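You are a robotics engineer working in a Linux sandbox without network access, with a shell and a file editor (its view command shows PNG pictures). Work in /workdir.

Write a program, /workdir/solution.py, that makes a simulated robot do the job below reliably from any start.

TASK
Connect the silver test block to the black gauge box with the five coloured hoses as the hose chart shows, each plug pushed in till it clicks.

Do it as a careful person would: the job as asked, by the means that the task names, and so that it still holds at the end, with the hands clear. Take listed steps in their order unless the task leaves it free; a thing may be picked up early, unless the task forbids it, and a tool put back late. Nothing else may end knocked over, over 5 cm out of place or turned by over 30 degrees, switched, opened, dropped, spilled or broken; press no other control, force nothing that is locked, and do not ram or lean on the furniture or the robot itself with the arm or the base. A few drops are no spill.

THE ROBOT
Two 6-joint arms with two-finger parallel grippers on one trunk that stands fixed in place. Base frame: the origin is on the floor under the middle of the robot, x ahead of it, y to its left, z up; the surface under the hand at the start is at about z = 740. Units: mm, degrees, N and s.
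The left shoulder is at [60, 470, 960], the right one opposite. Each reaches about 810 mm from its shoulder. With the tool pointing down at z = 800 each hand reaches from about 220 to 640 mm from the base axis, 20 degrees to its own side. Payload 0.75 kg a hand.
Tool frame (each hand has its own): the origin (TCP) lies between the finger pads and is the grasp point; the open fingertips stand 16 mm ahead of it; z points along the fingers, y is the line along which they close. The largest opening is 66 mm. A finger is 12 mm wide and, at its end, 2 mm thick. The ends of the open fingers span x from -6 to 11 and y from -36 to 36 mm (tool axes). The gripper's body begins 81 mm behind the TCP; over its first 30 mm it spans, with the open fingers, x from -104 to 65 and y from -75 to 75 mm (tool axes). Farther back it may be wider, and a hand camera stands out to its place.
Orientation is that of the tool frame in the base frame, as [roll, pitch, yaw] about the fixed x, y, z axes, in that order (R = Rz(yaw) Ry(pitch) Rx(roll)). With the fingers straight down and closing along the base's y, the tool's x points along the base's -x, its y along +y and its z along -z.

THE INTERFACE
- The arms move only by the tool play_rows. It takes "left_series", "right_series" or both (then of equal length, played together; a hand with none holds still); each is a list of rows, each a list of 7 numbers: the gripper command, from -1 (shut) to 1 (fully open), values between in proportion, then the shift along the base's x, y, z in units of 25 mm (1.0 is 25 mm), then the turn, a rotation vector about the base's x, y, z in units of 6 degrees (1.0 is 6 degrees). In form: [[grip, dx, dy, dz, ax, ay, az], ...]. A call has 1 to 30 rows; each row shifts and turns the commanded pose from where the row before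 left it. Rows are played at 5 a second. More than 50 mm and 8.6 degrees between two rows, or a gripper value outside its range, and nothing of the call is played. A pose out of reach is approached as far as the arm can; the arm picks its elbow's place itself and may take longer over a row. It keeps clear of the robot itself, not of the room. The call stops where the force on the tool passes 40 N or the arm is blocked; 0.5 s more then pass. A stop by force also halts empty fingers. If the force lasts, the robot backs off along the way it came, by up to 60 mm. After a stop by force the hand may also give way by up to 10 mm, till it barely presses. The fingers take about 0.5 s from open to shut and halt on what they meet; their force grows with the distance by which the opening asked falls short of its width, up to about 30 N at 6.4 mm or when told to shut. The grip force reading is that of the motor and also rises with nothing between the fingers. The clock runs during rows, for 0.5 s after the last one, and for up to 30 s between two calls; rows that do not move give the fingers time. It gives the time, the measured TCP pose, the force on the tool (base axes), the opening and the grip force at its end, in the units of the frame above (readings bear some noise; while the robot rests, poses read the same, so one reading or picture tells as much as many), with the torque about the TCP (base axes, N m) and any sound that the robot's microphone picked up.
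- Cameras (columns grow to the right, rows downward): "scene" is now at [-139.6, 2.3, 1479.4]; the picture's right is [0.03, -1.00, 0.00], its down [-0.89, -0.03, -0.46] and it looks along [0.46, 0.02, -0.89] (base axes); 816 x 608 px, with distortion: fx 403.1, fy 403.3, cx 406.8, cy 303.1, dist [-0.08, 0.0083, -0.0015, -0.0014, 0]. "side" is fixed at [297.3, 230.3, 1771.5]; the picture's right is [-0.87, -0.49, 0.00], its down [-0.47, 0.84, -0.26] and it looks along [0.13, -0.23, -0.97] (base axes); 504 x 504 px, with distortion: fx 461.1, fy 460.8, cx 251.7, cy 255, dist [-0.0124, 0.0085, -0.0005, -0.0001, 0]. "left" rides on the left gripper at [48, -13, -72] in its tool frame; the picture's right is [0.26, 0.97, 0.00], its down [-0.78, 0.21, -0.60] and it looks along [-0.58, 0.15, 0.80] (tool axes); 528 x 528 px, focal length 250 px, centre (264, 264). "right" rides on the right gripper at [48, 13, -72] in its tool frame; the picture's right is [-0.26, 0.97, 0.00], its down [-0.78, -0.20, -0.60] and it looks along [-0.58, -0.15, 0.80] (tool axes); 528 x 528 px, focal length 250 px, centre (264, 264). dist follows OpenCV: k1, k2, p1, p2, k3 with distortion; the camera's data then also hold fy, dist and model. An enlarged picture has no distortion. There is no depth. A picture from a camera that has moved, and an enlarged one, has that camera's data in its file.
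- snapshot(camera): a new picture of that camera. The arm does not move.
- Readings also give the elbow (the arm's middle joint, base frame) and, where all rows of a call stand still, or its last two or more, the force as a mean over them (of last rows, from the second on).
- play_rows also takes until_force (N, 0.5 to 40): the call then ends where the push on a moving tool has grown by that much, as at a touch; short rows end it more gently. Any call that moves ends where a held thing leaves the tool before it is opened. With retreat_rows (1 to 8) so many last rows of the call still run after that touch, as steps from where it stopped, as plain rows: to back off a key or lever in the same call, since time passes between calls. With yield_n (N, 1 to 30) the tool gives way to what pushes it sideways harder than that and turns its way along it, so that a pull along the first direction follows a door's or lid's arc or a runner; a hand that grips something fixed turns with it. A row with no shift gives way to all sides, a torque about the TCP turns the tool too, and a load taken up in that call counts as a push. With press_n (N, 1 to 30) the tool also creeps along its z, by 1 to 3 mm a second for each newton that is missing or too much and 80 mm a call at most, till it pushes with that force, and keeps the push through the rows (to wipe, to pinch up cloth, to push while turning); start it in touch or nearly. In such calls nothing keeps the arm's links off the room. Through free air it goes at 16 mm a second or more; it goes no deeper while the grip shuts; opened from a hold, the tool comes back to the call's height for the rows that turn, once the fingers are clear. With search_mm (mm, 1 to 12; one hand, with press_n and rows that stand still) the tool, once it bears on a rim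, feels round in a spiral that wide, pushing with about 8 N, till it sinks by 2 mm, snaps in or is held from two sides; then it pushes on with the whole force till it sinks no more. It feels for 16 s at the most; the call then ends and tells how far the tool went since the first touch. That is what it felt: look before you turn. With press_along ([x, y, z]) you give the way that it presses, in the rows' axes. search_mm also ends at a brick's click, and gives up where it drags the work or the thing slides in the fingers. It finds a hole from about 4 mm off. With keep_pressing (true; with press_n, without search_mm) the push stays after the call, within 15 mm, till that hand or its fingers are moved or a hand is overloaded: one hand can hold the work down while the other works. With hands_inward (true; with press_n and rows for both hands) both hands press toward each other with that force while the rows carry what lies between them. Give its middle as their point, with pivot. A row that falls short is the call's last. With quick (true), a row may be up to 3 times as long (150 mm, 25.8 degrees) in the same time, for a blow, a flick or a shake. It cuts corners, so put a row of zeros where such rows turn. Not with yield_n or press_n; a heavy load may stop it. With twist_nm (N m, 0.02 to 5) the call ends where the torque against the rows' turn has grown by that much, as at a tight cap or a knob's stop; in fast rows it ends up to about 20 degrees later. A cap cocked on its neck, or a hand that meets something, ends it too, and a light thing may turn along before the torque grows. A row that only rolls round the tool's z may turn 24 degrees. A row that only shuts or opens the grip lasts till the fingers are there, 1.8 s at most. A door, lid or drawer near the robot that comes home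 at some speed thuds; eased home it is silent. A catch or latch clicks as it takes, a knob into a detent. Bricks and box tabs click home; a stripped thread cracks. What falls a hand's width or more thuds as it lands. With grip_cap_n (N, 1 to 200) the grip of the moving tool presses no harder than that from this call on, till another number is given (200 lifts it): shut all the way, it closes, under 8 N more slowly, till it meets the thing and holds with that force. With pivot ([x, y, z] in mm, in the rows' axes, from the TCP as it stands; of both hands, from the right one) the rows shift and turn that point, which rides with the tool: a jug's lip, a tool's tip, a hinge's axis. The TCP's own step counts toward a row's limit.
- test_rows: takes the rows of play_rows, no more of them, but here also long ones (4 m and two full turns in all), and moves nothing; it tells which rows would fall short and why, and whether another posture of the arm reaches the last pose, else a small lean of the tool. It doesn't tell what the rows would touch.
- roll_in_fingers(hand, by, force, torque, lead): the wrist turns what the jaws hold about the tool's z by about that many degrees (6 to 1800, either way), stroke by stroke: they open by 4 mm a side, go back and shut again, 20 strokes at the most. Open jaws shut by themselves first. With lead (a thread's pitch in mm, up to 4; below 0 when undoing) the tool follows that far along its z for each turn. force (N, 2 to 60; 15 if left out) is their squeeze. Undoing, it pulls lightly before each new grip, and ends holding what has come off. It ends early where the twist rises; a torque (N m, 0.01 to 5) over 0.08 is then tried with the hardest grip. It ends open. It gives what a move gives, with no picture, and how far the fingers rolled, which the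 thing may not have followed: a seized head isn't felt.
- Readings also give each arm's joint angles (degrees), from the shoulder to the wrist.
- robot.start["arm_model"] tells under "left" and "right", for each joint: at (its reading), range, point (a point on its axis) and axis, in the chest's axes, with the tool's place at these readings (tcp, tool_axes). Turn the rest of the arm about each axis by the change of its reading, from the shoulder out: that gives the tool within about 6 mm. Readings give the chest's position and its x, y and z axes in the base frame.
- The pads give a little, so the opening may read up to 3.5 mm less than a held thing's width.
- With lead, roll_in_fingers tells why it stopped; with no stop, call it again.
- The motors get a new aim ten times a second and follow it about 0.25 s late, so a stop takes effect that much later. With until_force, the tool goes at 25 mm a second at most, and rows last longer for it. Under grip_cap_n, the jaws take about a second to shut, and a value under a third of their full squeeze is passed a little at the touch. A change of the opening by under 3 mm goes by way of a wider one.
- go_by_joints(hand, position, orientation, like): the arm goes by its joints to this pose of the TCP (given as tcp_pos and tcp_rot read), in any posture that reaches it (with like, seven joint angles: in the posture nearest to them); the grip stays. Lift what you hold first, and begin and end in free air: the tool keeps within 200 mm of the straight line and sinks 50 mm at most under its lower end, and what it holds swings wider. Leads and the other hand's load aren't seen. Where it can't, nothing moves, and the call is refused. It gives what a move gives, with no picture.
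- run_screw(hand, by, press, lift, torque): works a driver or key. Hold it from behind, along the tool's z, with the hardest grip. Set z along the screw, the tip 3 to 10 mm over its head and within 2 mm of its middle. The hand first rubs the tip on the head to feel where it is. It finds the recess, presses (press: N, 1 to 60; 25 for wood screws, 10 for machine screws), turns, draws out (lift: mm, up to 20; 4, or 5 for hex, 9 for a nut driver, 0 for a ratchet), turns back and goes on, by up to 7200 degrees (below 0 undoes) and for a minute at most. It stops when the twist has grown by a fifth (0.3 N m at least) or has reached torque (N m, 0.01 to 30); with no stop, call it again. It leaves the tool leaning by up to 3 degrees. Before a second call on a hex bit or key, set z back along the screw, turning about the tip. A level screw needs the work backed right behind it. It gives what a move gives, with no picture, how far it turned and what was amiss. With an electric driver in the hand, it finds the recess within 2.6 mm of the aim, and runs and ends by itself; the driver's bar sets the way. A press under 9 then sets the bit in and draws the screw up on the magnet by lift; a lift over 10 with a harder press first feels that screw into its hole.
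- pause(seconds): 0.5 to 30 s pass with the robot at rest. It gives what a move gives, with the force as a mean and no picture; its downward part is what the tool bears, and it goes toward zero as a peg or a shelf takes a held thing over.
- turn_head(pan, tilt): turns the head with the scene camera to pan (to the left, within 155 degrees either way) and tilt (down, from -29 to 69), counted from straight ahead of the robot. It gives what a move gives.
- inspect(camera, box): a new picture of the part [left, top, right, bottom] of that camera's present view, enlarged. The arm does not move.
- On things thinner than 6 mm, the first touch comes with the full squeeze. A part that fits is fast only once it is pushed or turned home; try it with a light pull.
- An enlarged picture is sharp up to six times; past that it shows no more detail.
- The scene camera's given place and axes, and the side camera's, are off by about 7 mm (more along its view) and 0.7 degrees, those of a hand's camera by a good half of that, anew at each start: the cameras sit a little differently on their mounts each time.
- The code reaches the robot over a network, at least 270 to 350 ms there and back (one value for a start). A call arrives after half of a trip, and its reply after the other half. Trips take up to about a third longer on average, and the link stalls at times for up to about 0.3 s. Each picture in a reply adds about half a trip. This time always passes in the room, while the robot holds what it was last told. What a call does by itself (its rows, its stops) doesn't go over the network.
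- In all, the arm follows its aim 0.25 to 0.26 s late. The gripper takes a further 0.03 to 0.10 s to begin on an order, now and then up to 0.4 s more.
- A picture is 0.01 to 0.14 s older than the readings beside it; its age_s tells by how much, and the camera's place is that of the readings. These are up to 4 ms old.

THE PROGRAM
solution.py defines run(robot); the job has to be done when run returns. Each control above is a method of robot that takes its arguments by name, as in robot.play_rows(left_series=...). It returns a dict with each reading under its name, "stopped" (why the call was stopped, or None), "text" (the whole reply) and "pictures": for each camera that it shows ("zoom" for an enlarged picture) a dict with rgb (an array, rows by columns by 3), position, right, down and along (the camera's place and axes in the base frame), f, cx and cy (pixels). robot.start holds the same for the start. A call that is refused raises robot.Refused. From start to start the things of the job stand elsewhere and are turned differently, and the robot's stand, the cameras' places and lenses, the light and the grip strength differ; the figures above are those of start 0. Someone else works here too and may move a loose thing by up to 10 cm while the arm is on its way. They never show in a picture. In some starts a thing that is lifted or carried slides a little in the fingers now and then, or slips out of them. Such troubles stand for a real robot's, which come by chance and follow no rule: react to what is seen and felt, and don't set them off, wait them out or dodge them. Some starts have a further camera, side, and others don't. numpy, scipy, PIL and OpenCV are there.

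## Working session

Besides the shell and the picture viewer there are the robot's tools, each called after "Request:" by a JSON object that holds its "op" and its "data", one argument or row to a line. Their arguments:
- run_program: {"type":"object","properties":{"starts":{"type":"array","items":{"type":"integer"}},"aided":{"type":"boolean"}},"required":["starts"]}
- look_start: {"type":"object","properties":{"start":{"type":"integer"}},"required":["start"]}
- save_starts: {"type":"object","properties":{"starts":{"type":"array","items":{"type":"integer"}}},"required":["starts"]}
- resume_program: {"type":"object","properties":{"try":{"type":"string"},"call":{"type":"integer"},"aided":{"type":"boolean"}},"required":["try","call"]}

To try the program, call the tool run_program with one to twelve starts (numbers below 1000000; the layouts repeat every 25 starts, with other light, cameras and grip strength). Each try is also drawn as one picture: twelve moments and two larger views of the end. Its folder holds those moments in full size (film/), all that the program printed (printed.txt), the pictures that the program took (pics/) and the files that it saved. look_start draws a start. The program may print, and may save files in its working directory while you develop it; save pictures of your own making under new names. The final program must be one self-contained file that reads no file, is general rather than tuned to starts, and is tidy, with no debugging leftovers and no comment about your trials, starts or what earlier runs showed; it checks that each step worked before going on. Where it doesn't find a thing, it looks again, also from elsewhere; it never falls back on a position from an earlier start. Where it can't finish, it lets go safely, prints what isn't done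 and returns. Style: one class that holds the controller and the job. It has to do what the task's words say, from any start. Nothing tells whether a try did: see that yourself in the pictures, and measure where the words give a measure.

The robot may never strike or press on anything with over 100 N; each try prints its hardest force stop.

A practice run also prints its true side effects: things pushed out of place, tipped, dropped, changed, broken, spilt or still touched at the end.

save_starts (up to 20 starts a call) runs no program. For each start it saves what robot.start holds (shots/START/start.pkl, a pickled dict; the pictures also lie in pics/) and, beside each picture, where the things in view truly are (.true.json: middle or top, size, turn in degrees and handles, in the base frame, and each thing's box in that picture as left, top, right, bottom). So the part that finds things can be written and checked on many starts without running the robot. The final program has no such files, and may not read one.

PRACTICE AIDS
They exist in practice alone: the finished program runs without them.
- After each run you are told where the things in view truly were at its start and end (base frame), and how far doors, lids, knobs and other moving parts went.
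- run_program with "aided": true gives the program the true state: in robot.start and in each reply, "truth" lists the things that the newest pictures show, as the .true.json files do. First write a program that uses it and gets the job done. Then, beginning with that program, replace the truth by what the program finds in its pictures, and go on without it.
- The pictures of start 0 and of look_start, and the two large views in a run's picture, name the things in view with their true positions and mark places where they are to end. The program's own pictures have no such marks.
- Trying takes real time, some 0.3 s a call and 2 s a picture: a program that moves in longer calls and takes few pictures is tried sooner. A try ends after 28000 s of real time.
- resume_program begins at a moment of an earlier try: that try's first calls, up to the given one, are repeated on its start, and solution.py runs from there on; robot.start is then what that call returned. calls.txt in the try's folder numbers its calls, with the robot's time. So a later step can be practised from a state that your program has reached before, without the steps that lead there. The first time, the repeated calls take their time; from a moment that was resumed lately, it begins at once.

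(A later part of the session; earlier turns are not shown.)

Request:
{"op": "run_program", "data": {
  "starts": [111,102,110,114,119,108,107,109,118,122,104,124],
  "aided": true
}}

```text
start 111: the program ran to its end; ended at 756 s after 481 calls; force stops 0; side effects: none; picture: runs/046_start111/film.png
truly, at the start (base frame, mm): blue test hose middle [351.0, 34.0, 745.0]; blue test plug middle [401.0, 302.0, 747.0], turned -2.0 degrees; blue test plug middle [283.0, -232.0, 748.0], turned 167.0 degrees; green test hose middle [268.0, 135.0, 743.0]; green test plug middle [263.0, 409.0, 749.0], turned 155.0 degrees; green test plug middle [273.0, -139.0, 749.0], turned 3.0 degrees; red test hose middle [399.0, 142.0, 745.0]; red test plug middle [415.0, 415.0, 747.0], turned -3.0 degrees; red test plug middle [382.0, -131.0, 748.0], turned -180.0 degrees; yellow test hose middle [449.0, 49.0, 743.0]; yellow test plug middle [485.0, 321.0, 749.0], turned -7.0 degrees; yellow test plug middle [413.0, -222.0, 749.0], turned -2.0 degrees; white test hose middle [329.0, 116.0, 744.0]; white test plug middle [346.0, 390.0, 749.0], turned -1.0 degrees; white test plug middle [311.0, -157.0, 749.0], turned -74.0 degrees; silver test block middle [578.0, 283.0, 773.0], turned -99.0 degrees
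truly, at the end (base frame, mm): blue test hose middle [413.0, 232.0, 754.0]; blue test plug middle [542.0, 390.0, 776.0], turned 81.0 degrees; blue test plug middle [526.0, 87.0, 776.0], turned -100.0 degrees; green test hose middle [409.0, 177.0, 761.0]; green test plug middle [533.0, 341.0, 776.0], turned -98.0 degrees; green test plug middle [508.0, -21.0, 776.0], turned -100.0 degrees; red test hose middle [390.0, 162.0, 762.0]; red test plug middle [525.0, 291.0, 776.0], turned -89.0 degrees; red test plug middle [516.0, 33.0, 776.0], turned -98.0 degrees; yellow test hose middle [398.0, 69.0, 754.0]; yellow test plug middle [518.0, 242.0, 776.0], turned -27.0 degrees; yellow test plug middle [490.0, -129.0, 776.0], turned -128.0 degrees; white test hose middle [400.0, 105.0, 756.0]; white test plug middle [510.0, 193.0, 776.0], turned 80.0 degrees; white test plug middle [499.0, -75.0, 776.0], turned 82.0 degrees; blue check valve middle [360.0, -391.0, 755.0], turned 130.0 degrees
All five hoses are connected.

start 102: the program ran to its end; ended at 768 s after 500 calls; force stops 0; side effects: none; picture: runs/046_start102/film.png
truly, at the start (base frame, mm): blue test hose middle [363.0, 66.0, 743.0]; blue test plug middle [364.0, 340.0, 749.0], turned 1.0 degrees; blue test plug middle [363.0, -208.0, 749.0], turned 2.0 degrees; green test hose middle [225.0, 77.0, 743.0]; green test plug middle [218.0, 351.0, 749.0], turned 175.0 degrees; green test plug middle [232.0, -197.0, 749.0], turned 2.0 degrees; red test hose middle [302.0, -36.0, 744.0]; red test plug middle [335.0, 236.0, 748.0], turned 178.0 degrees; red test plug middle [263.0, -307.0, 747.0], turned -8.0 degrees; yellow test hose middle [411.0, 94.0, 743.0]; yellow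 test plug middle [427.0, 368.0, 749.0], turned -3.0 degrees; yellow test plug middle [394.0, -179.0, 749.0], turned 2.0 degrees; white test hose middle [296.0, 50.0, 743.0]; white test plug middle [304.0, 320.0, 749.0], turned -14.0 degrees; white test plug middle [290.0, -219.0, 749.0], turned -13.0 degrees; silver test block middle [553.0, 238.0, 773.0], turned -92.0 degrees
truly, at the end (base frame, mm): blue test hose middle [363.0, 208.0, 759.0]; blue test plug middle [503.0, 339.0, 776.0], turned 86.0 degrees; blue test plug middle [477.0, 45.0, 776.0], turned -100.0 degrees; green test hose middle [365.0, 127.0, 763.0]; green test plug middle [503.0, 289.0, 776.0], turned 86.0 degrees; green test plug middle [459.0, -63.0, 775.0], turned -106.0 degrees; red test hose middle [352.0, 132.0, 755.0]; red test plug middle [501.0, 239.0, 776.0], turned 87.0 degrees; red test plug middle [467.0, -9.0, 776.0], turned 82.0 degrees; yellow test hose middle [359.0, 22.0, 755.0]; yellow test plug middle [499.0, 189.0, 776.0], turned 12.0 degrees; yellow test plug middle [441.0, -172.0, 776.0], turned -121.0 degrees; white test hose middle [342.0, 30.0, 756.0]; white test plug middle [498.0, 139.0, 776.0], turned 75.0 degrees; white test plug middle [449.0, -117.0, 776.0], turned 106.0 degrees; blue check valve middle [310.0, -441.0, 755.0], turned 130.0 degrees
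All five hoses are connected.

start 110: the program ran to its end; ended at 624 s after 444 calls; force stops 0; side effects: none; picture: runs/046_start110/film.png
truly, at the start (base frame, mm): blue test hose middle [370.0, 48.0, 743.0]; blue test plug middle [368.0, 322.0, 749.0], turned 10.0 degrees; blue test plug middle [370.0, -226.0, 749.0], turned 1.0 degrees; green test hose middle [245.0, -77.0, 745.0]; green test plug middle [282.0, 194.0, 747.0], turned 170.0 degrees; green test plug middle [249.0, -349.0, 747.0], turned 7.0 degrees; red test hose middle [350.0, -22.0, 743.0]; red test plug middle [339.0, 252.0, 749.0], turned 175.0 degrees; red test plug middle [364.0, -295.0, 749.0], turned 4.0 degrees; yellow test hose middle [419.0, 5.0, 743.0]; yellow test plug middle [422.0, 279.0, 749.0], turned 0.0 degrees; yellow test plug middle [416.0, -269.0, 749.0], turned 5.0 degrees; white test hose middle [243.0, 14.0, 744.0]; white test plug middle [225.0, 279.0, 747.0], turned 167.0 degrees; white test plug middle [258.0, -251.0, 747.0], turned -15.0 degrees; silver test block middle [508.0, 184.0, 773.0], turned -94.0 degrees
truly, at the end (base frame, mm): blue test hose middle [349.0, 137.0, 759.0]; blue test plug middle [463.0, 288.0, 776.0], turned 86.0 degrees; blue test plug middle [481.0, -25.0, 776.0], turned 84.0 degrees; green test hose middle [356.0, 57.0, 756.0]; green test plug middle [458.0, 238.0, 776.0], turned 86.0 degrees; green test plug middle [469.0, -134.0, 776.0], turned 88.0 degrees; red test hose middle [335.0, 61.0, 755.0]; red test plug middle [456.0, 188.0, 776.0], turned 59.0 degrees; red test plug middle [475.0, -80.0, 776.0], turned 176.0 degrees; yellow test hose middle [349.0, -42.0, 753.0]; yellow test plug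 middle [451.0, 138.0, 776.0], turned -19.0 degrees; yellow test plug middle [455.0, -243.0, 776.0], turned -139.0 degrees; white test hose middle [326.0, -42.0, 756.0]; white test plug middle [448.0, 88.0, 776.0], turned 125.0 degrees; white test plug middle [462.0, -189.0, 776.0], turned 83.0 degrees; red check valve middle [310.0, -434.0, 755.0], turned 170.0 degrees
All five hoses are connected.

start 114: the program ran to its end; ended at 738 s after 595 calls; force stops 0; side effects: none; picture: runs/046_start114/film.png
truly, at the start (base frame, mm): blue test hose middle [344.0, 41.0, 743.0]; blue test plug middle [375.0, 311.0, 749.0], turned 2.0 degrees; blue test plug middle [367.0, -228.0, 749.0], turned -166.0 degrees; green test hose middle [227.0, 31.0, 743.0]; green test plug middle [247.0, 303.0, 749.0], turned 179.0 degrees; green test plug middle [225.0, -243.0, 749.0], turned 3.0 degrees; red test hose middle [272.0, -28.0, 745.0]; red test plug middle [188.0, 227.0, 748.0], turned -133.0 degrees; red test plug middle [304.0, -299.0, 747.0], turned 6.0 degrees; yellow test hose middle [416.0, 34.0, 743.0]; yellow test plug middle [418.0, 308.0, 749.0], turned 0.0 degrees; yellow test plug middle [414.0, -240.0, 749.0], turned 8.0 degrees; white test hose middle [369.0, -49.0, 745.0]; white test plug middle [335.0, 223.0, 748.0], turned -2.0 degrees; white test plug middle [403.0, -320.0, 748.0], turned -176.0 degrees; black gauge box middle [512.0, -126.0, 776.0], turned -94.0 degrees
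truly, at the end (base frame, mm): blue test hose middle [330.0, 123.0, 755.0]; blue test plug middle [459.0, 268.0, 776.0], turned 27.0 degrees; blue test plug middle [462.0, -12.0, 776.0], turned -100.0 degrees; green test hose middle [344.0, 45.0, 761.0]; green test plug middle [475.0, 221.0, 776.0], turned 22.0 degrees; green test plug middle [455.0, -121.0, 776.0], turned -94.0 degrees; red test hose middle [341.0, 60.0, 759.0]; red test plug middle [489.0, 173.0, 776.0], turned 106.0 degrees; red test plug middle [459.0, -67.0, 776.0], turned 85.0 degrees; yellow test hose middle [360.0, -47.0, 756.0]; yellow test plug middle [504.0, 125.0, 776.0], turned 102.0 degrees; yellow test plug middle [446.0, -231.0, 776.0], turned 100.0 degrees; white test hose middle [353.0, -50.0, 759.0]; white test plug middle [518.0, 77.0, 776.0], turned -73.0 degrees; white test plug middle [450.0, -176.0, 776.0], turned -95.0 degrees; blue check valve middle [310.0, -491.0, 755.0], turned 130.0 degrees
All five hoses are connected.

start 119: the program ran to its end; ended at 868 s after 603 calls; force stops 0; side effects: none; picture: runs/046_start119/film.png
truly, at the start (base frame, mm): blue test hose middle [374.0, 78.0, 743.0]; blue test plug middle [378.0, 352.0, 749.0], turned 0.0 degrees; blue test plug middle [370.0, -196.0, 749.0], turned 1.0 degrees; green test hose middle [215.0, 97.0, 743.0]; green test plug middle [214.0, 371.0, 749.0], turned 171.0 degrees; green test plug middle [216.0, -177.0, 749.0], turned 1.0 degrees; red test hose middle [327.0, 54.0, 743.0]; red test plug middle [321.0, 328.0, 749.0], turned 6.0 degrees; red test plug middle [334.0, -220.0, 749.0], turned 2.0 degrees; yellow test hose middle [491.0, -64.0, 743.0]; yellow test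 plug middle [440.0, 205.0, 749.0], turned -170.0 degrees; yellow test plug middle [543.0, -333.0, 749.0], turned 11.0 degrees; white test hose middle [280.0, 23.0, 743.0]; white test plug middle [275.0, 297.0, 749.0], turned 172.0 degrees; white test plug middle [286.0, -251.0, 749.0], turned 2.0 degrees; black gauge box middle [524.0, -88.0, 778.0], turned -90.0 degrees
truly, at the end (base frame, mm): blue test hose middle [354.0, 169.0, 754.0]; blue test plug middle [482.0, 329.0, 776.0], turned 82.0 degrees; blue test plug middle [467.0, 20.0, 776.0], turned -90.0 degrees; green test hose middle [315.0, 79.0, 752.0]; green test plug middle [386.0, 271.0, 748.0], turned -71.0 degrees; green test plug middle [468.0, -90.0, 776.0], turned -92.0 degrees; red test hose middle [350.0, 105.0, 770.0]; red test plug middle [472.0, 230.0, 775.0], turned 63.0 degrees; red test plug middle [467.0, -35.0, 776.0], turned -99.0 degrees; yellow test hose middle [342.0, -9.0, 752.0]; yellow test plug middle [365.0, 231.0, 749.0], turned -22.0 degrees; yellow test plug middle [470.0, -200.0, 776.0], turned -89.0 degrees; white test hose middle [338.0, -10.0, 756.0]; white test plug middle [465.0, 130.0, 776.0], turned -20.0 degrees; white test plug middle [470.0, -145.0, 776.0], turned -115.0 degrees; black gauge box middle [526.0, -90.0, 776.0], turned -89.0 degrees
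The test block or the gauge box is not to be found.
Not connected: green hose at the test block, yellow hose at the test block

start 108: the program ran to its end; ended at 731 s after 489 calls; force stops 0; side effects: none; picture: runs/046_start108/film.png
truly, at the start (base frame, mm): blue test hose middle [371.0, 84.0, 743.0]; blue test plug middle [370.0, 358.0, 749.0], turned 1.0 degrees; blue test plug middle [372.0, -190.0, 749.0], turned 2.0 degrees; green test hose middle [233.0, 57.0, 743.0]; green test plug middle [223.0, 331.0, 749.0], turned 173.0 degrees; green test plug middle [243.0, -217.0, 749.0], turned 3.0 degrees; red test hose middle [327.0, 54.0, 743.0]; red test plug middle [327.0, 328.0, 749.0], turned 5.0 degrees; red test plug middle [326.0, -220.0, 749.0], turned 1.0 degrees; yellow test hose middle [528.0, -23.0, 743.0]; yellow test plug middle [471.0, 245.0, 749.0], turned 13.0 degrees; yellow test plug middle [584.0, -291.0, 749.0], turned 70.0 degrees; white test hose middle [286.0, 85.0, 743.0]; white test plug middle [295.0, 358.0, 749.0], turned 169.0 degrees; white test plug middle [277.0, -189.0, 749.0], turned -1.0 degrees; black gauge box middle [529.0, -81.0, 778.0], turned -84.0 degrees
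truly, at the end (base frame, mm): blue test hose middle [368.0, 181.0, 755.0]; blue test plug middle [517.0, 332.0, 776.0], turned 89.0 degrees; blue test plug middle [460.0, 22.0, 776.0], turned -85.0 degrees; green test hose middle [388.0, 97.0, 764.0]; green test plug middle [517.0, 282.0, 776.0], turned 98.0 degrees; green test plug middle [472.0, -87.0, 776.0], turned 179.0 degrees; red test hose middle [363.0, 105.0, 755.0]; red test plug middle [518.0, 232.0, 776.0], turned -88.0 degrees; red test plug middle [466.0, -33.0, 776.0], turned -84.0 degrees; yellow test hose middle [396.0, -8.0, 756.0]; yellow test plug middle [484.0, -196.0, 776.0], turned 93.0 degrees; yellow test plug middle [517.0, 182.0, 776.0], turned 93.0 degrees; white test hose middle [371.0, 2.0, 758.0]; white test plug middle [519.0, 132.0, 776.0], turned 142.0 degrees; white test plug middle [478.0, -142.0, 776.0], turned -78.0 degrees; blue check valve middle [310.0, -441.0, 755.0], turned 130.0 degrees
All five hoses are connected.

start 107: the program ran to its end; ended at 961 s after 589 calls; force stops 0; side effects: none; picture: runs/046_start107/film.png
truly, at the start (base frame, mm): blue test hose middle [467.0, 29.0, 745.0]; blue test plug middle [418.0, 297.0, 747.0], turned 4.0 degrees; blue test plug middle [493.0, -238.0, 748.0], turned 172.0 degrees; green test hose middle [313.0, -75.0, 743.0]; green test plug middle [313.0, 198.0, 749.0], turned -179.0 degrees; green test plug middle [313.0, -349.0, 749.0], turned -1.0 degrees; red test hose middle [391.0, -6.0, 743.0]; red test plug middle [377.0, 268.0, 749.0], turned 7.0 degrees; red test plug middle [404.0, -280.0, 749.0], turned 4.0 degrees; yellow test hose middle [490.0, -46.0, 746.0]; yellow test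 plug middle [478.0, 225.0, 748.0], turned 179.0 degrees; yellow test plug middle [506.0, -318.0, 747.0], turned -3.0 degrees; white test hose middle [310.0, -31.0, 745.0]; white test plug middle [266.0, 237.0, 747.0], turned 0.0 degrees; white test plug middle [362.0, -298.0, 748.0], turned -178.0 degrees; silver test block middle [608.0, 184.0, 773.0], turned -81.0 degrees
truly, at the end (base frame, mm): blue test hose middle [403.0, 67.0, 759.0]; blue test plug middle [540.0, 274.0, 776.0], turned -79.0 degrees; blue test plug middle [385.0, -139.0, 756.0], turned -107.0 degrees; green test hose middle [438.0, 42.0, 761.0]; green test plug middle [548.0, 225.0, 776.0], turned -57.0 degrees; green test plug middle [557.0, -128.0, 776.0], turned -89.0 degrees; red test hose middle [426.0, 56.0, 755.0]; red test plug middle [556.0, 176.0, 776.0], turned 97.0 degrees; red test plug middle [556.0, -74.0, 776.0], turned 95.0 degrees; yellow test hose middle [448.0, -50.0, 760.0]; yellow test plug middle [563.0, 126.0, 776.0], turned 95.0 degrees; yellow test plug middle [559.0, -238.0, 776.0], turned 88.0 degrees; white test hose middle [442.0, -38.0, 758.0]; white test plug middle [571.0, 77.0, 776.0], turned -81.0 degrees; white test plug middle [560.0, -184.0, 776.0], turned -89.0 degrees; blue check valve middle [360.0, -491.0, 755.0], turned 130.0 degrees
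Not connected: blue hose at the gauge box

start 109: the program ran to its end; ended at 649 s after 468 calls; force stops 0; side effects: none; picture: runs/046_start109/film.png
truly, at the start (base frame, mm): blue test hose middle [375.0, 16.0, 745.0]; blue test plug middle [366.0, 290.0, 747.0], turned 3.0 degrees; blue test plug middle [385.0, -258.0, 748.0], turned -174.0 degrees; green test hose middle [233.0, 0.0, 743.0]; green test plug middle [232.0, 274.0, 749.0], turned 171.0 degrees; green test plug middle [234.0, -274.0, 749.0], turned 1.0 degrees; red test hose middle [340.0, -48.0, 743.0]; red test plug middle [310.0, 223.0, 749.0], turned 0.0 degrees; red test plug middle [374.0, -319.0, 749.0], turned 4.0 degrees; yellow test hose middle [329.0, -71.0, 748.0]; yellow test plug middle [407.0, 191.0, 747.0], turned 162.0 degrees; yellow test plug middle [291.0, -341.0, 747.0], turned -4.0 degrees; white test hose middle [365.0, 44.0, 746.0]; white test plug middle [301.0, 310.0, 747.0], turned 12.0 degrees; white test plug middle [429.0, -222.0, 748.0], turned -165.0 degrees; silver test block middle [491.0, 166.0, 773.0], turned -90.0 degrees
truly, at the end (base frame, mm): blue test hose middle [342.0, 76.0, 759.0]; blue test plug middle [439.0, 265.0, 776.0], turned -90.0 degrees; blue test plug middle [466.0, -42.0, 776.0], turned -84.0 degrees; green test hose middle [348.0, 25.0, 765.0]; green test plug middle [439.0, 215.0, 776.0], turned 107.0 degrees; green test plug middle [477.0, -151.0, 776.0], turned 121.0 degrees; red test hose middle [336.0, 46.0, 755.0]; red test plug middle [439.0, 166.0, 776.0], turned 65.0 degrees; red test plug middle [472.0, -96.0, 776.0], turned -168.0 degrees; yellow test hose middle [366.0, -67.0, 757.0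]; yellow test plug middle [439.0, 115.0, 776.0], turned 92.0 degrees; yellow test plug middle [488.0, -260.0, 776.0], turned 93.0 degrees; white test hose middle [356.0, -44.0, 759.0]; white test plug middle [440.0, 66.0, 776.0], turned -91.0 degrees; white test plug middle [483.0, -205.0, 776.0], turned -86.0 degrees; blue check valve middle [310.0, -491.0, 755.0], turned 130.0 degrees
All five hoses are connected.

start 118: the program ran to its end; ended at 760 s after 484 calls; force stops 0; side effects: none; picture: runs/046_start118/film.png
truly, at the start (base frame, mm): blue test hose middle [420.0, -67.0, 743.0]; blue test plug middle [426.0, 207.0, 749.0], turned 0.0 degrees; blue test plug middle [415.0, -341.0, 749.0], turned 1.0 degrees; green test hose middle [282.0, -202.0, 744.0]; green test plug middle [280.0, 71.0, 747.0], turned -179.0 degrees; green test plug middle [292.0, -472.0, 748.0], turned 15.0 degrees; red test hose middle [376.0, -136.0, 743.0]; red test plug middle [392.0, 137.0, 749.0], turned 2.0 degrees; red test plug middle [361.0, -410.0, 749.0], turned -3.0 degrees; yellow test hose middle [485.0, -81.0, 743.0]; yellow test plug middle [497.0, 193.0, 749.0], turned -2.0 degrees; yellow test plug middle [473.0, -355.0, 749.0], turned 3.0 degrees; white test hose middle [315.0, -144.0, 746.0]; white test plug middle [343.0, 127.0, 747.0], turned -1.0 degrees; white test plug middle [264.0, -412.0, 751.0], turned 169.0 degrees; black gauge box middle [589.0, -225.0, 776.0], turned -100.0 degrees
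truly, at the end (base frame, mm): blue test hose middle [447.0, 59.0, 757.0]; blue test plug middle [595.0, 185.0, 776.0], turned -82.0 degrees; blue test plug middle [553.0, -106.0, 776.0], turned -103.0 degrees; green test hose middle [448.0, -24.0, 762.0]; green test plug middle [592.0, 135.0, 776.0], turned 88.0 degrees; green test plug middle [533.0, -214.0, 776.0], turned 79.0 degrees; red test hose middle [434.0, -17.0, 756.0]; red test plug middle [590.0, 85.0, 776.0], turned -92.0 degrees; red test plug middle [542.0, -160.0, 776.0], turned 136.0 degrees; yellow test hose middle [438.0, -127.0, 755.0]; yellow test plug middle [586.0, 35.0, 776.0], turned -90.0 degrees; yellow test plug middle [512.0, -322.0, 776.0], turned 87.0 degrees; white test hose middle [422.0, -119.0, 757.0]; white test plug middle [583.0, -15.0, 776.0], turned -93.0 degrees; white test plug middle [523.0, -269.0, 776.0], turned -101.0 degrees; blue check valve middle [368.0, -477.0, 755.0], turned 86.0 degrees
All five hoses are connected.

start 122: the program ran to its end; ended at 637 s after 442 calls; force stops 0; side effects: none; picture: runs/046_start122/film.png
truly, at the start (base frame, mm): blue test hose middle [367.0, 42.0, 747.0]; blue test plug middle [374.0, 313.0, 747.0], turned 172.0 degrees; blue test plug middle [404.0, -227.0, 748.0], turned 9.0 degrees; green test hose middle [237.0, -115.0, 743.0]; green test plug middle [244.0, 159.0, 749.0], turned 169.0 degrees; green test plug middle [230.0, -389.0, 749.0], turned -1.0 degrees; red test hose middle [389.0, 13.0, 746.0]; red test plug middle [329.0, 277.0, 747.0], turned 3.0 degrees; red test plug middle [457.0, -250.0, 748.0], turned -173.0 degrees; yellow test hose middle [380.0, -16.0, 745.0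]; yellow test plug middle [385.0, 258.0, 747.0], turned 0.0 degrees; yellow test plug middle [383.0, -290.0, 748.0], turned -176.0 degrees; white test hose middle [262.0, -5.0, 743.0]; white test plug middle [274.0, 268.0, 749.0], turned 168.0 degrees; white test plug middle [250.0, -279.0, 749.0], turned -2.0 degrees; silver test block middle [567.0, 175.0, 773.0], turned -103.0 degrees
truly, at the end (base frame, mm): blue test hose middle [401.0, 137.0, 757.0]; blue test plug middle [537.0, 284.0, 776.0], turned 78.0 degrees; blue test plug middle [503.0, -29.0, 776.0], turned 90.0 degrees; green test hose middle [409.0, 58.0, 766.0]; green test plug middle [526.0, 235.0, 776.0], turned 77.0 degrees; green test plug middle [501.0, -139.0, 775.0], turned 141.0 degrees; red test hose middle [381.0, 67.0, 755.0]; red test plug middle [515.0, 186.0, 776.0], turned -102.0 degrees; red test plug middle [502.0, -83.0, 776.0], turned -93.0 degrees; yellow test hose middle [401.0, -52.0, 758.0]; yellow test plug middle [504.0, 137.0, 776.0], turned -100.0 degrees; yellow test plug middle [500.0, -248.0, 776.0], turned -94.0 degrees; white test hose middle [371.0, -43.0, 756.0]; white test plug middle [493.0, 88.0, 776.0], turned 81.0 degrees; white test plug middle [502.0, -194.0, 776.0], turned 171.0 degrees; blue check valve middle [310.0, -491.0, 755.0], turned 130.0 degrees
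All five hoses are connected.

start 104: the program ran to its end; ended at 913 s after 563 calls; force stops 0; side effects: none; picture: runs/046_start104/film.png
truly, at the start (base frame, mm): blue test hose middle [426.0, 91.0, 745.0]; blue test plug middle [413.0, 363.0, 747.0], turned 0.0 degrees; blue test plug middle [426.0, -182.0, 748.0], turned 176.0 degrees; green test hose middle [296.0, 62.0, 743.0]; green test plug middle [283.0, 336.0, 749.0], turned 173.0 degrees; green test plug middle [308.0, -212.0, 749.0], turned 3.0 degrees; red test hose middle [459.0, 108.0, 743.0]; red test plug middle [493.0, 376.0, 749.0], turned -175.0 degrees; red test plug middle [374.0, -152.0, 749.0], turned 158.0 degrees; yellow test hose middle [578.0, 41.0, 743.0]; yellow test plug middle [512.0, 307.0, 749.0], turned 14.0 degrees; yellow test plug middle [645.0, -225.0, 749.0], turned -166.0 degrees; white test hose middle [332.0, 133.0, 743.0]; white test plug middle [343.0, 407.0, 749.0], turned 168.0 degrees; white test plug middle [321.0, -141.0, 749.0], turned -1.0 degrees; black gauge box middle [551.0, -47.0, 778.0], turned -92.0 degrees
truly, at the end (base frame, mm): blue test hose middle [413.0, 204.0, 757.0]; blue test plug middle [568.0, 365.0, 776.0], turned 94.0 degrees; blue test plug middle [500.0, 66.0, 776.0], turned -93.0 degrees; green test hose middle [419.0, 148.0, 761.0]; green test plug middle [568.0, 315.0, 776.0], turned 25.0 degrees; green test plug middle [493.0, -44.0, 776.0], turned -95.0 degrees; red test hose middle [407.0, 162.0, 755.0]; red test plug middle [571.0, 265.0, 776.0], turned 93.0 degrees; red test plug middle [497.0, 11.0, 776.0], turned -96.0 degrees; yellow test hose middle [422.0, 46.0, 757.0]; yellow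 test plug middle [487.0, -154.0, 776.0], turned 86.0 degrees; yellow test plug middle [572.0, 215.0, 776.0], turned 92.0 degrees; white test hose middle [406.0, 51.0, 758.0]; white test plug middle [575.0, 166.0, 776.0], turned 91.0 degrees; white test plug middle [491.0, -99.0, 776.0], turned 89.0 degrees; blue check valve middle [360.0, -391.0, 755.0], turned 130.0 degrees
All five hoses are connected.

start 124: the program ran to its end; ended at 699 s after 468 calls; force stops 0; side effects: none; picture: runs/046_start124/film.png
truly, at the start (base frame, mm): blue test hose middle [461.0, 67.0, 744.0]; blue test plug middle [467.0, 341.0, 748.0], turned -178.0 degrees; blue test plug middle [441.0, -206.0, 747.0], turned -4.0 degrees; green test hose middle [245.0, 102.0, 743.0]; green test plug middle [247.0, 376.0, 749.0], turned 170.0 degrees; green test plug middle [244.0, -172.0, 749.0], turned 1.0 degrees; red test hose middle [293.0, 59.0, 743.0]; red test plug middle [304.0, 333.0, 749.0], turned 2.0 degrees; red test plug middle [282.0, -214.0, 749.0], turned -2.0 degrees; yellow test hose middle [442.0, 101.0, 745.0]; yellow test plug middle [389.0, 368.0, 747.0], turned 3.0 degrees; yellow test plug middle [492.0, -165.0, 748.0], turned -177.0 degrees; white test hose middle [332.0, 155.0, 743.0]; white test plug middle [366.0, 427.0, 749.0], turned 145.0 degrees; white test plug middle [297.0, -117.0, 749.0], turned -6.0 degrees; black gauge box middle [564.0, -36.0, 776.0], turned -91.0 degrees
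truly, at the end (base frame, mm): blue test hose middle [394.0, 240.0, 759.0]; blue test plug middle [521.0, 390.0, 776.0], turned 87.0 degrees; blue test plug middle [510.0, 75.0, 776.0], turned -93.0 degrees; green test hose middle [403.0, 157.0, 766.0]; green test plug middle [517.0, 340.0, 776.0], turned 92.0 degrees; green test plug middle [507.0, -35.0, 776.0], turned -94.0 degrees; red test hose middle [381.0, 158.0, 755.0]; red test plug middle [513.0, 290.0, 776.0], turned 67.0 degrees; red test plug middle [509.0, 20.0, 776.0], turned -93.0 degrees; yellow test hose middle [402.0, 51.0, 762.0]; yellow test plug middle [510.0, 240.0, 776.0], turned -93.0 degrees; yellow test plug middle [503.0, -144.0, 776.0], turned -93.0 degrees; white test hose middle [376.0, 56.0, 756.0]; white test plug middle [506.0, 191.0, 776.0], turned -93.0 degrees; white test plug middle [506.0, -90.0, 776.0], turned -92.0 degrees; blue check valve middle [310.0, -391.0, 755.0], turned 130.0 degrees
All five hoses are connected.
```

```bash
cd /workdir; wc -l src/*; ls runs | tail -20
```

```text
   55 src/a_head.py
  109 src/b_geo.py
  466 src/c_vis.py
 1073 src/d_job.py
   46 src/dev.py
 1749 total
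042_start70
042_start72
042_start80
042_start82
042_start86
043_start86
044_start86
045_start86
046_start102
046_start104
046_start107
046_start108
046_start109
046_start110
046_start111
046_start114
046_start118
046_start119
046_start122
046_start124
```

```bash
cd /workdir; cat src/a_head.py; cat src/b_geo.py
```

```text
"""Connects the test block to the gauge box with the five hoses of the hose chart.

Each hose is taken by both plugs: the left hand serves the block, the right hand the gauge
box. The scene camera finds boxes and hoses; the hand cameras measure plug and socket.
Lengths are in mm, forces in N, and angles in degrees except for those of the joints.
"""
from collections import Counter
from itertools import permutations
from types import SimpleNamespace

import cv2
import numpy as np
from scipy import ndimage, sparse
from scipy.sparse.csgraph import dijkstra
from scipy.spatial.distance import cdist
from scipy.spatial.transform import Rotation

HANDS = ("left", "right")
SIDE = {"left": 1, "right": -1}
OTHER = {"left": "right", "right": "left"}
BOX_NAME = {"left": "test block", "right": "gauge box"}
COLOURS = ("blue", "green", "red", "yellow", "white")
CHART = {"blue": (0, 0), "green": (1, 2), "red": (2, 1), "yellow": (3, 4), "white": (4, 3)}

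BENCH = 740.0
LYING_Z = BENCH + 8.5                       # axis of a plug that lies on the bench
HOSE_Z = BENCH + 3.3
SOCKET_Z = BENCH + 36.0
CARRY_Z = BENCH + 85.0
SOCKET_PITCH = {"left": 50.0, "right": 55.0}
BOX_SIZE = {"left": (80.0, 276.0), "right": (90.0, 290.0)}
DIAL = np.array([57.0, 0.0, 37.0])          # top of a gauge's dial, from its socket
HEXAGON, PIN_TIP = 12.77, 24.4              # from the middle of the plug's hexagon to its ends
SEAT = 7.4                                  # depth of the pin at the catch
HOSE_LENGTH = 500.0
PAD_X, FINGER_TIP = 2.5, 16.0               # middle and end of the fingers, tool axes
FULL_OPENING, GRASP_OPENING, NARROW_OPENING, WEDGE_OPENING = 66.0, 28.0, 22.0, 19.0
GRASP_BACK = 1.5                            # pads behind the middle of the hexagon
PITCH = 22.0                                # lean of the tool that keeps the fingers off the box
HOSE_PITCH = 10.0
GRASP_DEPTH = 5.0                           # fingertips below the axis of a held plug
CROWDED_RISE = 2.0                          # less depth beside another hose, so as not to lift that too
IN_HAND = np.array([PAD_X - GRASP_BACK, 0, FINGER_TIP - GRASP_DEPTH])
ROUNDS, UNTWISTINGS = 30, 5

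PLAY = np.radians([0.15, 1.15, 0.43, 0.17, 0.26, 0.17])     # half the friction band of each joint
STIFFNESS = np.array([100.0, 95.0, 190.0, 40.0, 90.0, 60.0])  # N m per radian
WRIST, ARM = 200.0, 606.0                   # from the TCP to the wrist, and on to the shoulder
LONGEST_SPAN = 580.0                        # of the wrist from the shoulder, with the elbow still bent

MAP_CORNER = np.array([160.0, -540.0])      # top view of the bench, one cell a mm
MAP_SIZE = (590, 1080)
UP = np.array([0.0, 0.0, 1.0])


# ---------------------------------------------------------------- geometry

def ramp(x, start, end):
    return np.clip((x - start) / (end - start), 0, 1)


def unit(v):
    return v / np.maximum(np.linalg.norm(v, axis=-1, keepdims=True), 1e-9)


def turn(rotvec):
    return Rotation.from_rotvec(rotvec).as_matrix()


def turn_between(before, after):
    return Rotation.from_matrix(after @ before.T).as_rotvec()


def turn_onto(a, b):
    """The smallest rotation that takes direction a to direction b."""
    normal = np.cross(a, b)
    return turn(unit(normal) * np.arctan2(np.linalg.norm(normal), a @ b))


def heading(yaw, roll=0.0):
    """Axes whose x is level and points along yaw."""
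    return Rotation.from_euler("ZX", np.stack(np.broadcast_arrays(yaw, roll), -1), degrees=True).as_matrix()


def yaw_of(direction):
    return np.degrees(np.arctan2(direction[1], direction[0]))


def tool_axes(yaw, pitch=0.0, roll=0.0):
    """Fingers down round a plug that points along yaw; pitch leans them toward its pin."""
    return heading(yaw, roll) @ turn([0, np.radians(180 - pitch), 0])


def lattice(*ranges):
    return np.stack(np.meshgrid(*ranges, indexing="ij"), -1).reshape(-1, len(ranges)).astype(float)


def distance(a, b):
    return np.linalg.norm(np.asarray(a)[..., :2] - np.asarray(b)[..., :2], axis=-1)


def length_of(course):
    return distance(course[1:], course[:-1]).sum()


def hose_loop(starts, outwards):
    """How a hose will lie whose ends leave these places in these directions."""
    part = np.linspace(0, 1, 60)[:, None]
    for handle in range(60, 400, 10):
        a, d = starts
        b, c = starts + handle * outwards
        loop = (1 - part) ** 3 * a + 3 * part * (1 - part) * ((1 - part) * b + part * c) + part ** 3 * d
        if length_of(loop) > HOSE_LENGTH:
            break
    return loop


def make_arm(model, chest):
    used = [i for i, axis in enumerate(model["axis"]) if np.any(axis)]
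    return SimpleNamespace(
        used=used, at=np.radians(model["at"])[used], range=np.radians(model["range"])[used],
        points=np.array(model["point"])[used] + chest, axes=unit(np.array(model["axis"])[used]),
        tcp=np.array(model["tcp"]) + chest,
        tool=Rotation.from_matrix(np.transpose(model["tool_axes"])).as_matrix())


def forward(arm, joints):
    """Place and axes of the tool, and the Jacobian."""
    rot, shift, axes, points = np.eye(3), np.zeros(3), [], []
    for axis, point, step in zip(arm.axes, arm.points, turn(arm.axes * (joints - arm.at)[:, None])):
        axes.append(rot @ axis)
        points.append(rot @ point + shift)
        shift = shift + rot @ (point - step @ point)
        rot = rot @ step
    tcp = rot @ arm.tcp + shift
    return tcp, rot @ arm.tool, np.c_[np.cross(axes, tcp - np.array(points)), axes].T


def inverse(arm, pos, axes, joints):
    weight = np.array([1, 1, 1, WRIST, WRIST, WRIST])
    for _ in range(40):
        now, rot, jacobian = forward(arm, joints)
        jacobian = jacobian * weight[:, None]
        error = np.r_[pos - now, turn_between(rot, axes)] * weight
        step = np.linalg.solve(jacobian.T @ jacobian + 25 * np.eye(6), jacobian.T @ error)
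        joints = joints + step * min(1, 0.3 / max(abs(step).max(), 1e-9))
        if abs(step).max() < 1e-6:
            break
    return joints


def wrist_span(arm, pos, axes):
    return np.linalg.norm(pos - WRIST * axes[..., 2] - arm.points[1], axis=-1)


def leaned(arm, pos, axes):
    """These axes, leaned away from the shoulder as far as is needed to reach pos."""
    for _ in range(140):
        if wrist_span(arm, pos, axes) < LONGEST_SPAN:
            break
        axes = turn(np.radians(0.5) * unit(np.cross(axes[:, 2], pos - arm.points[1]))) @ axes
    return axes
```

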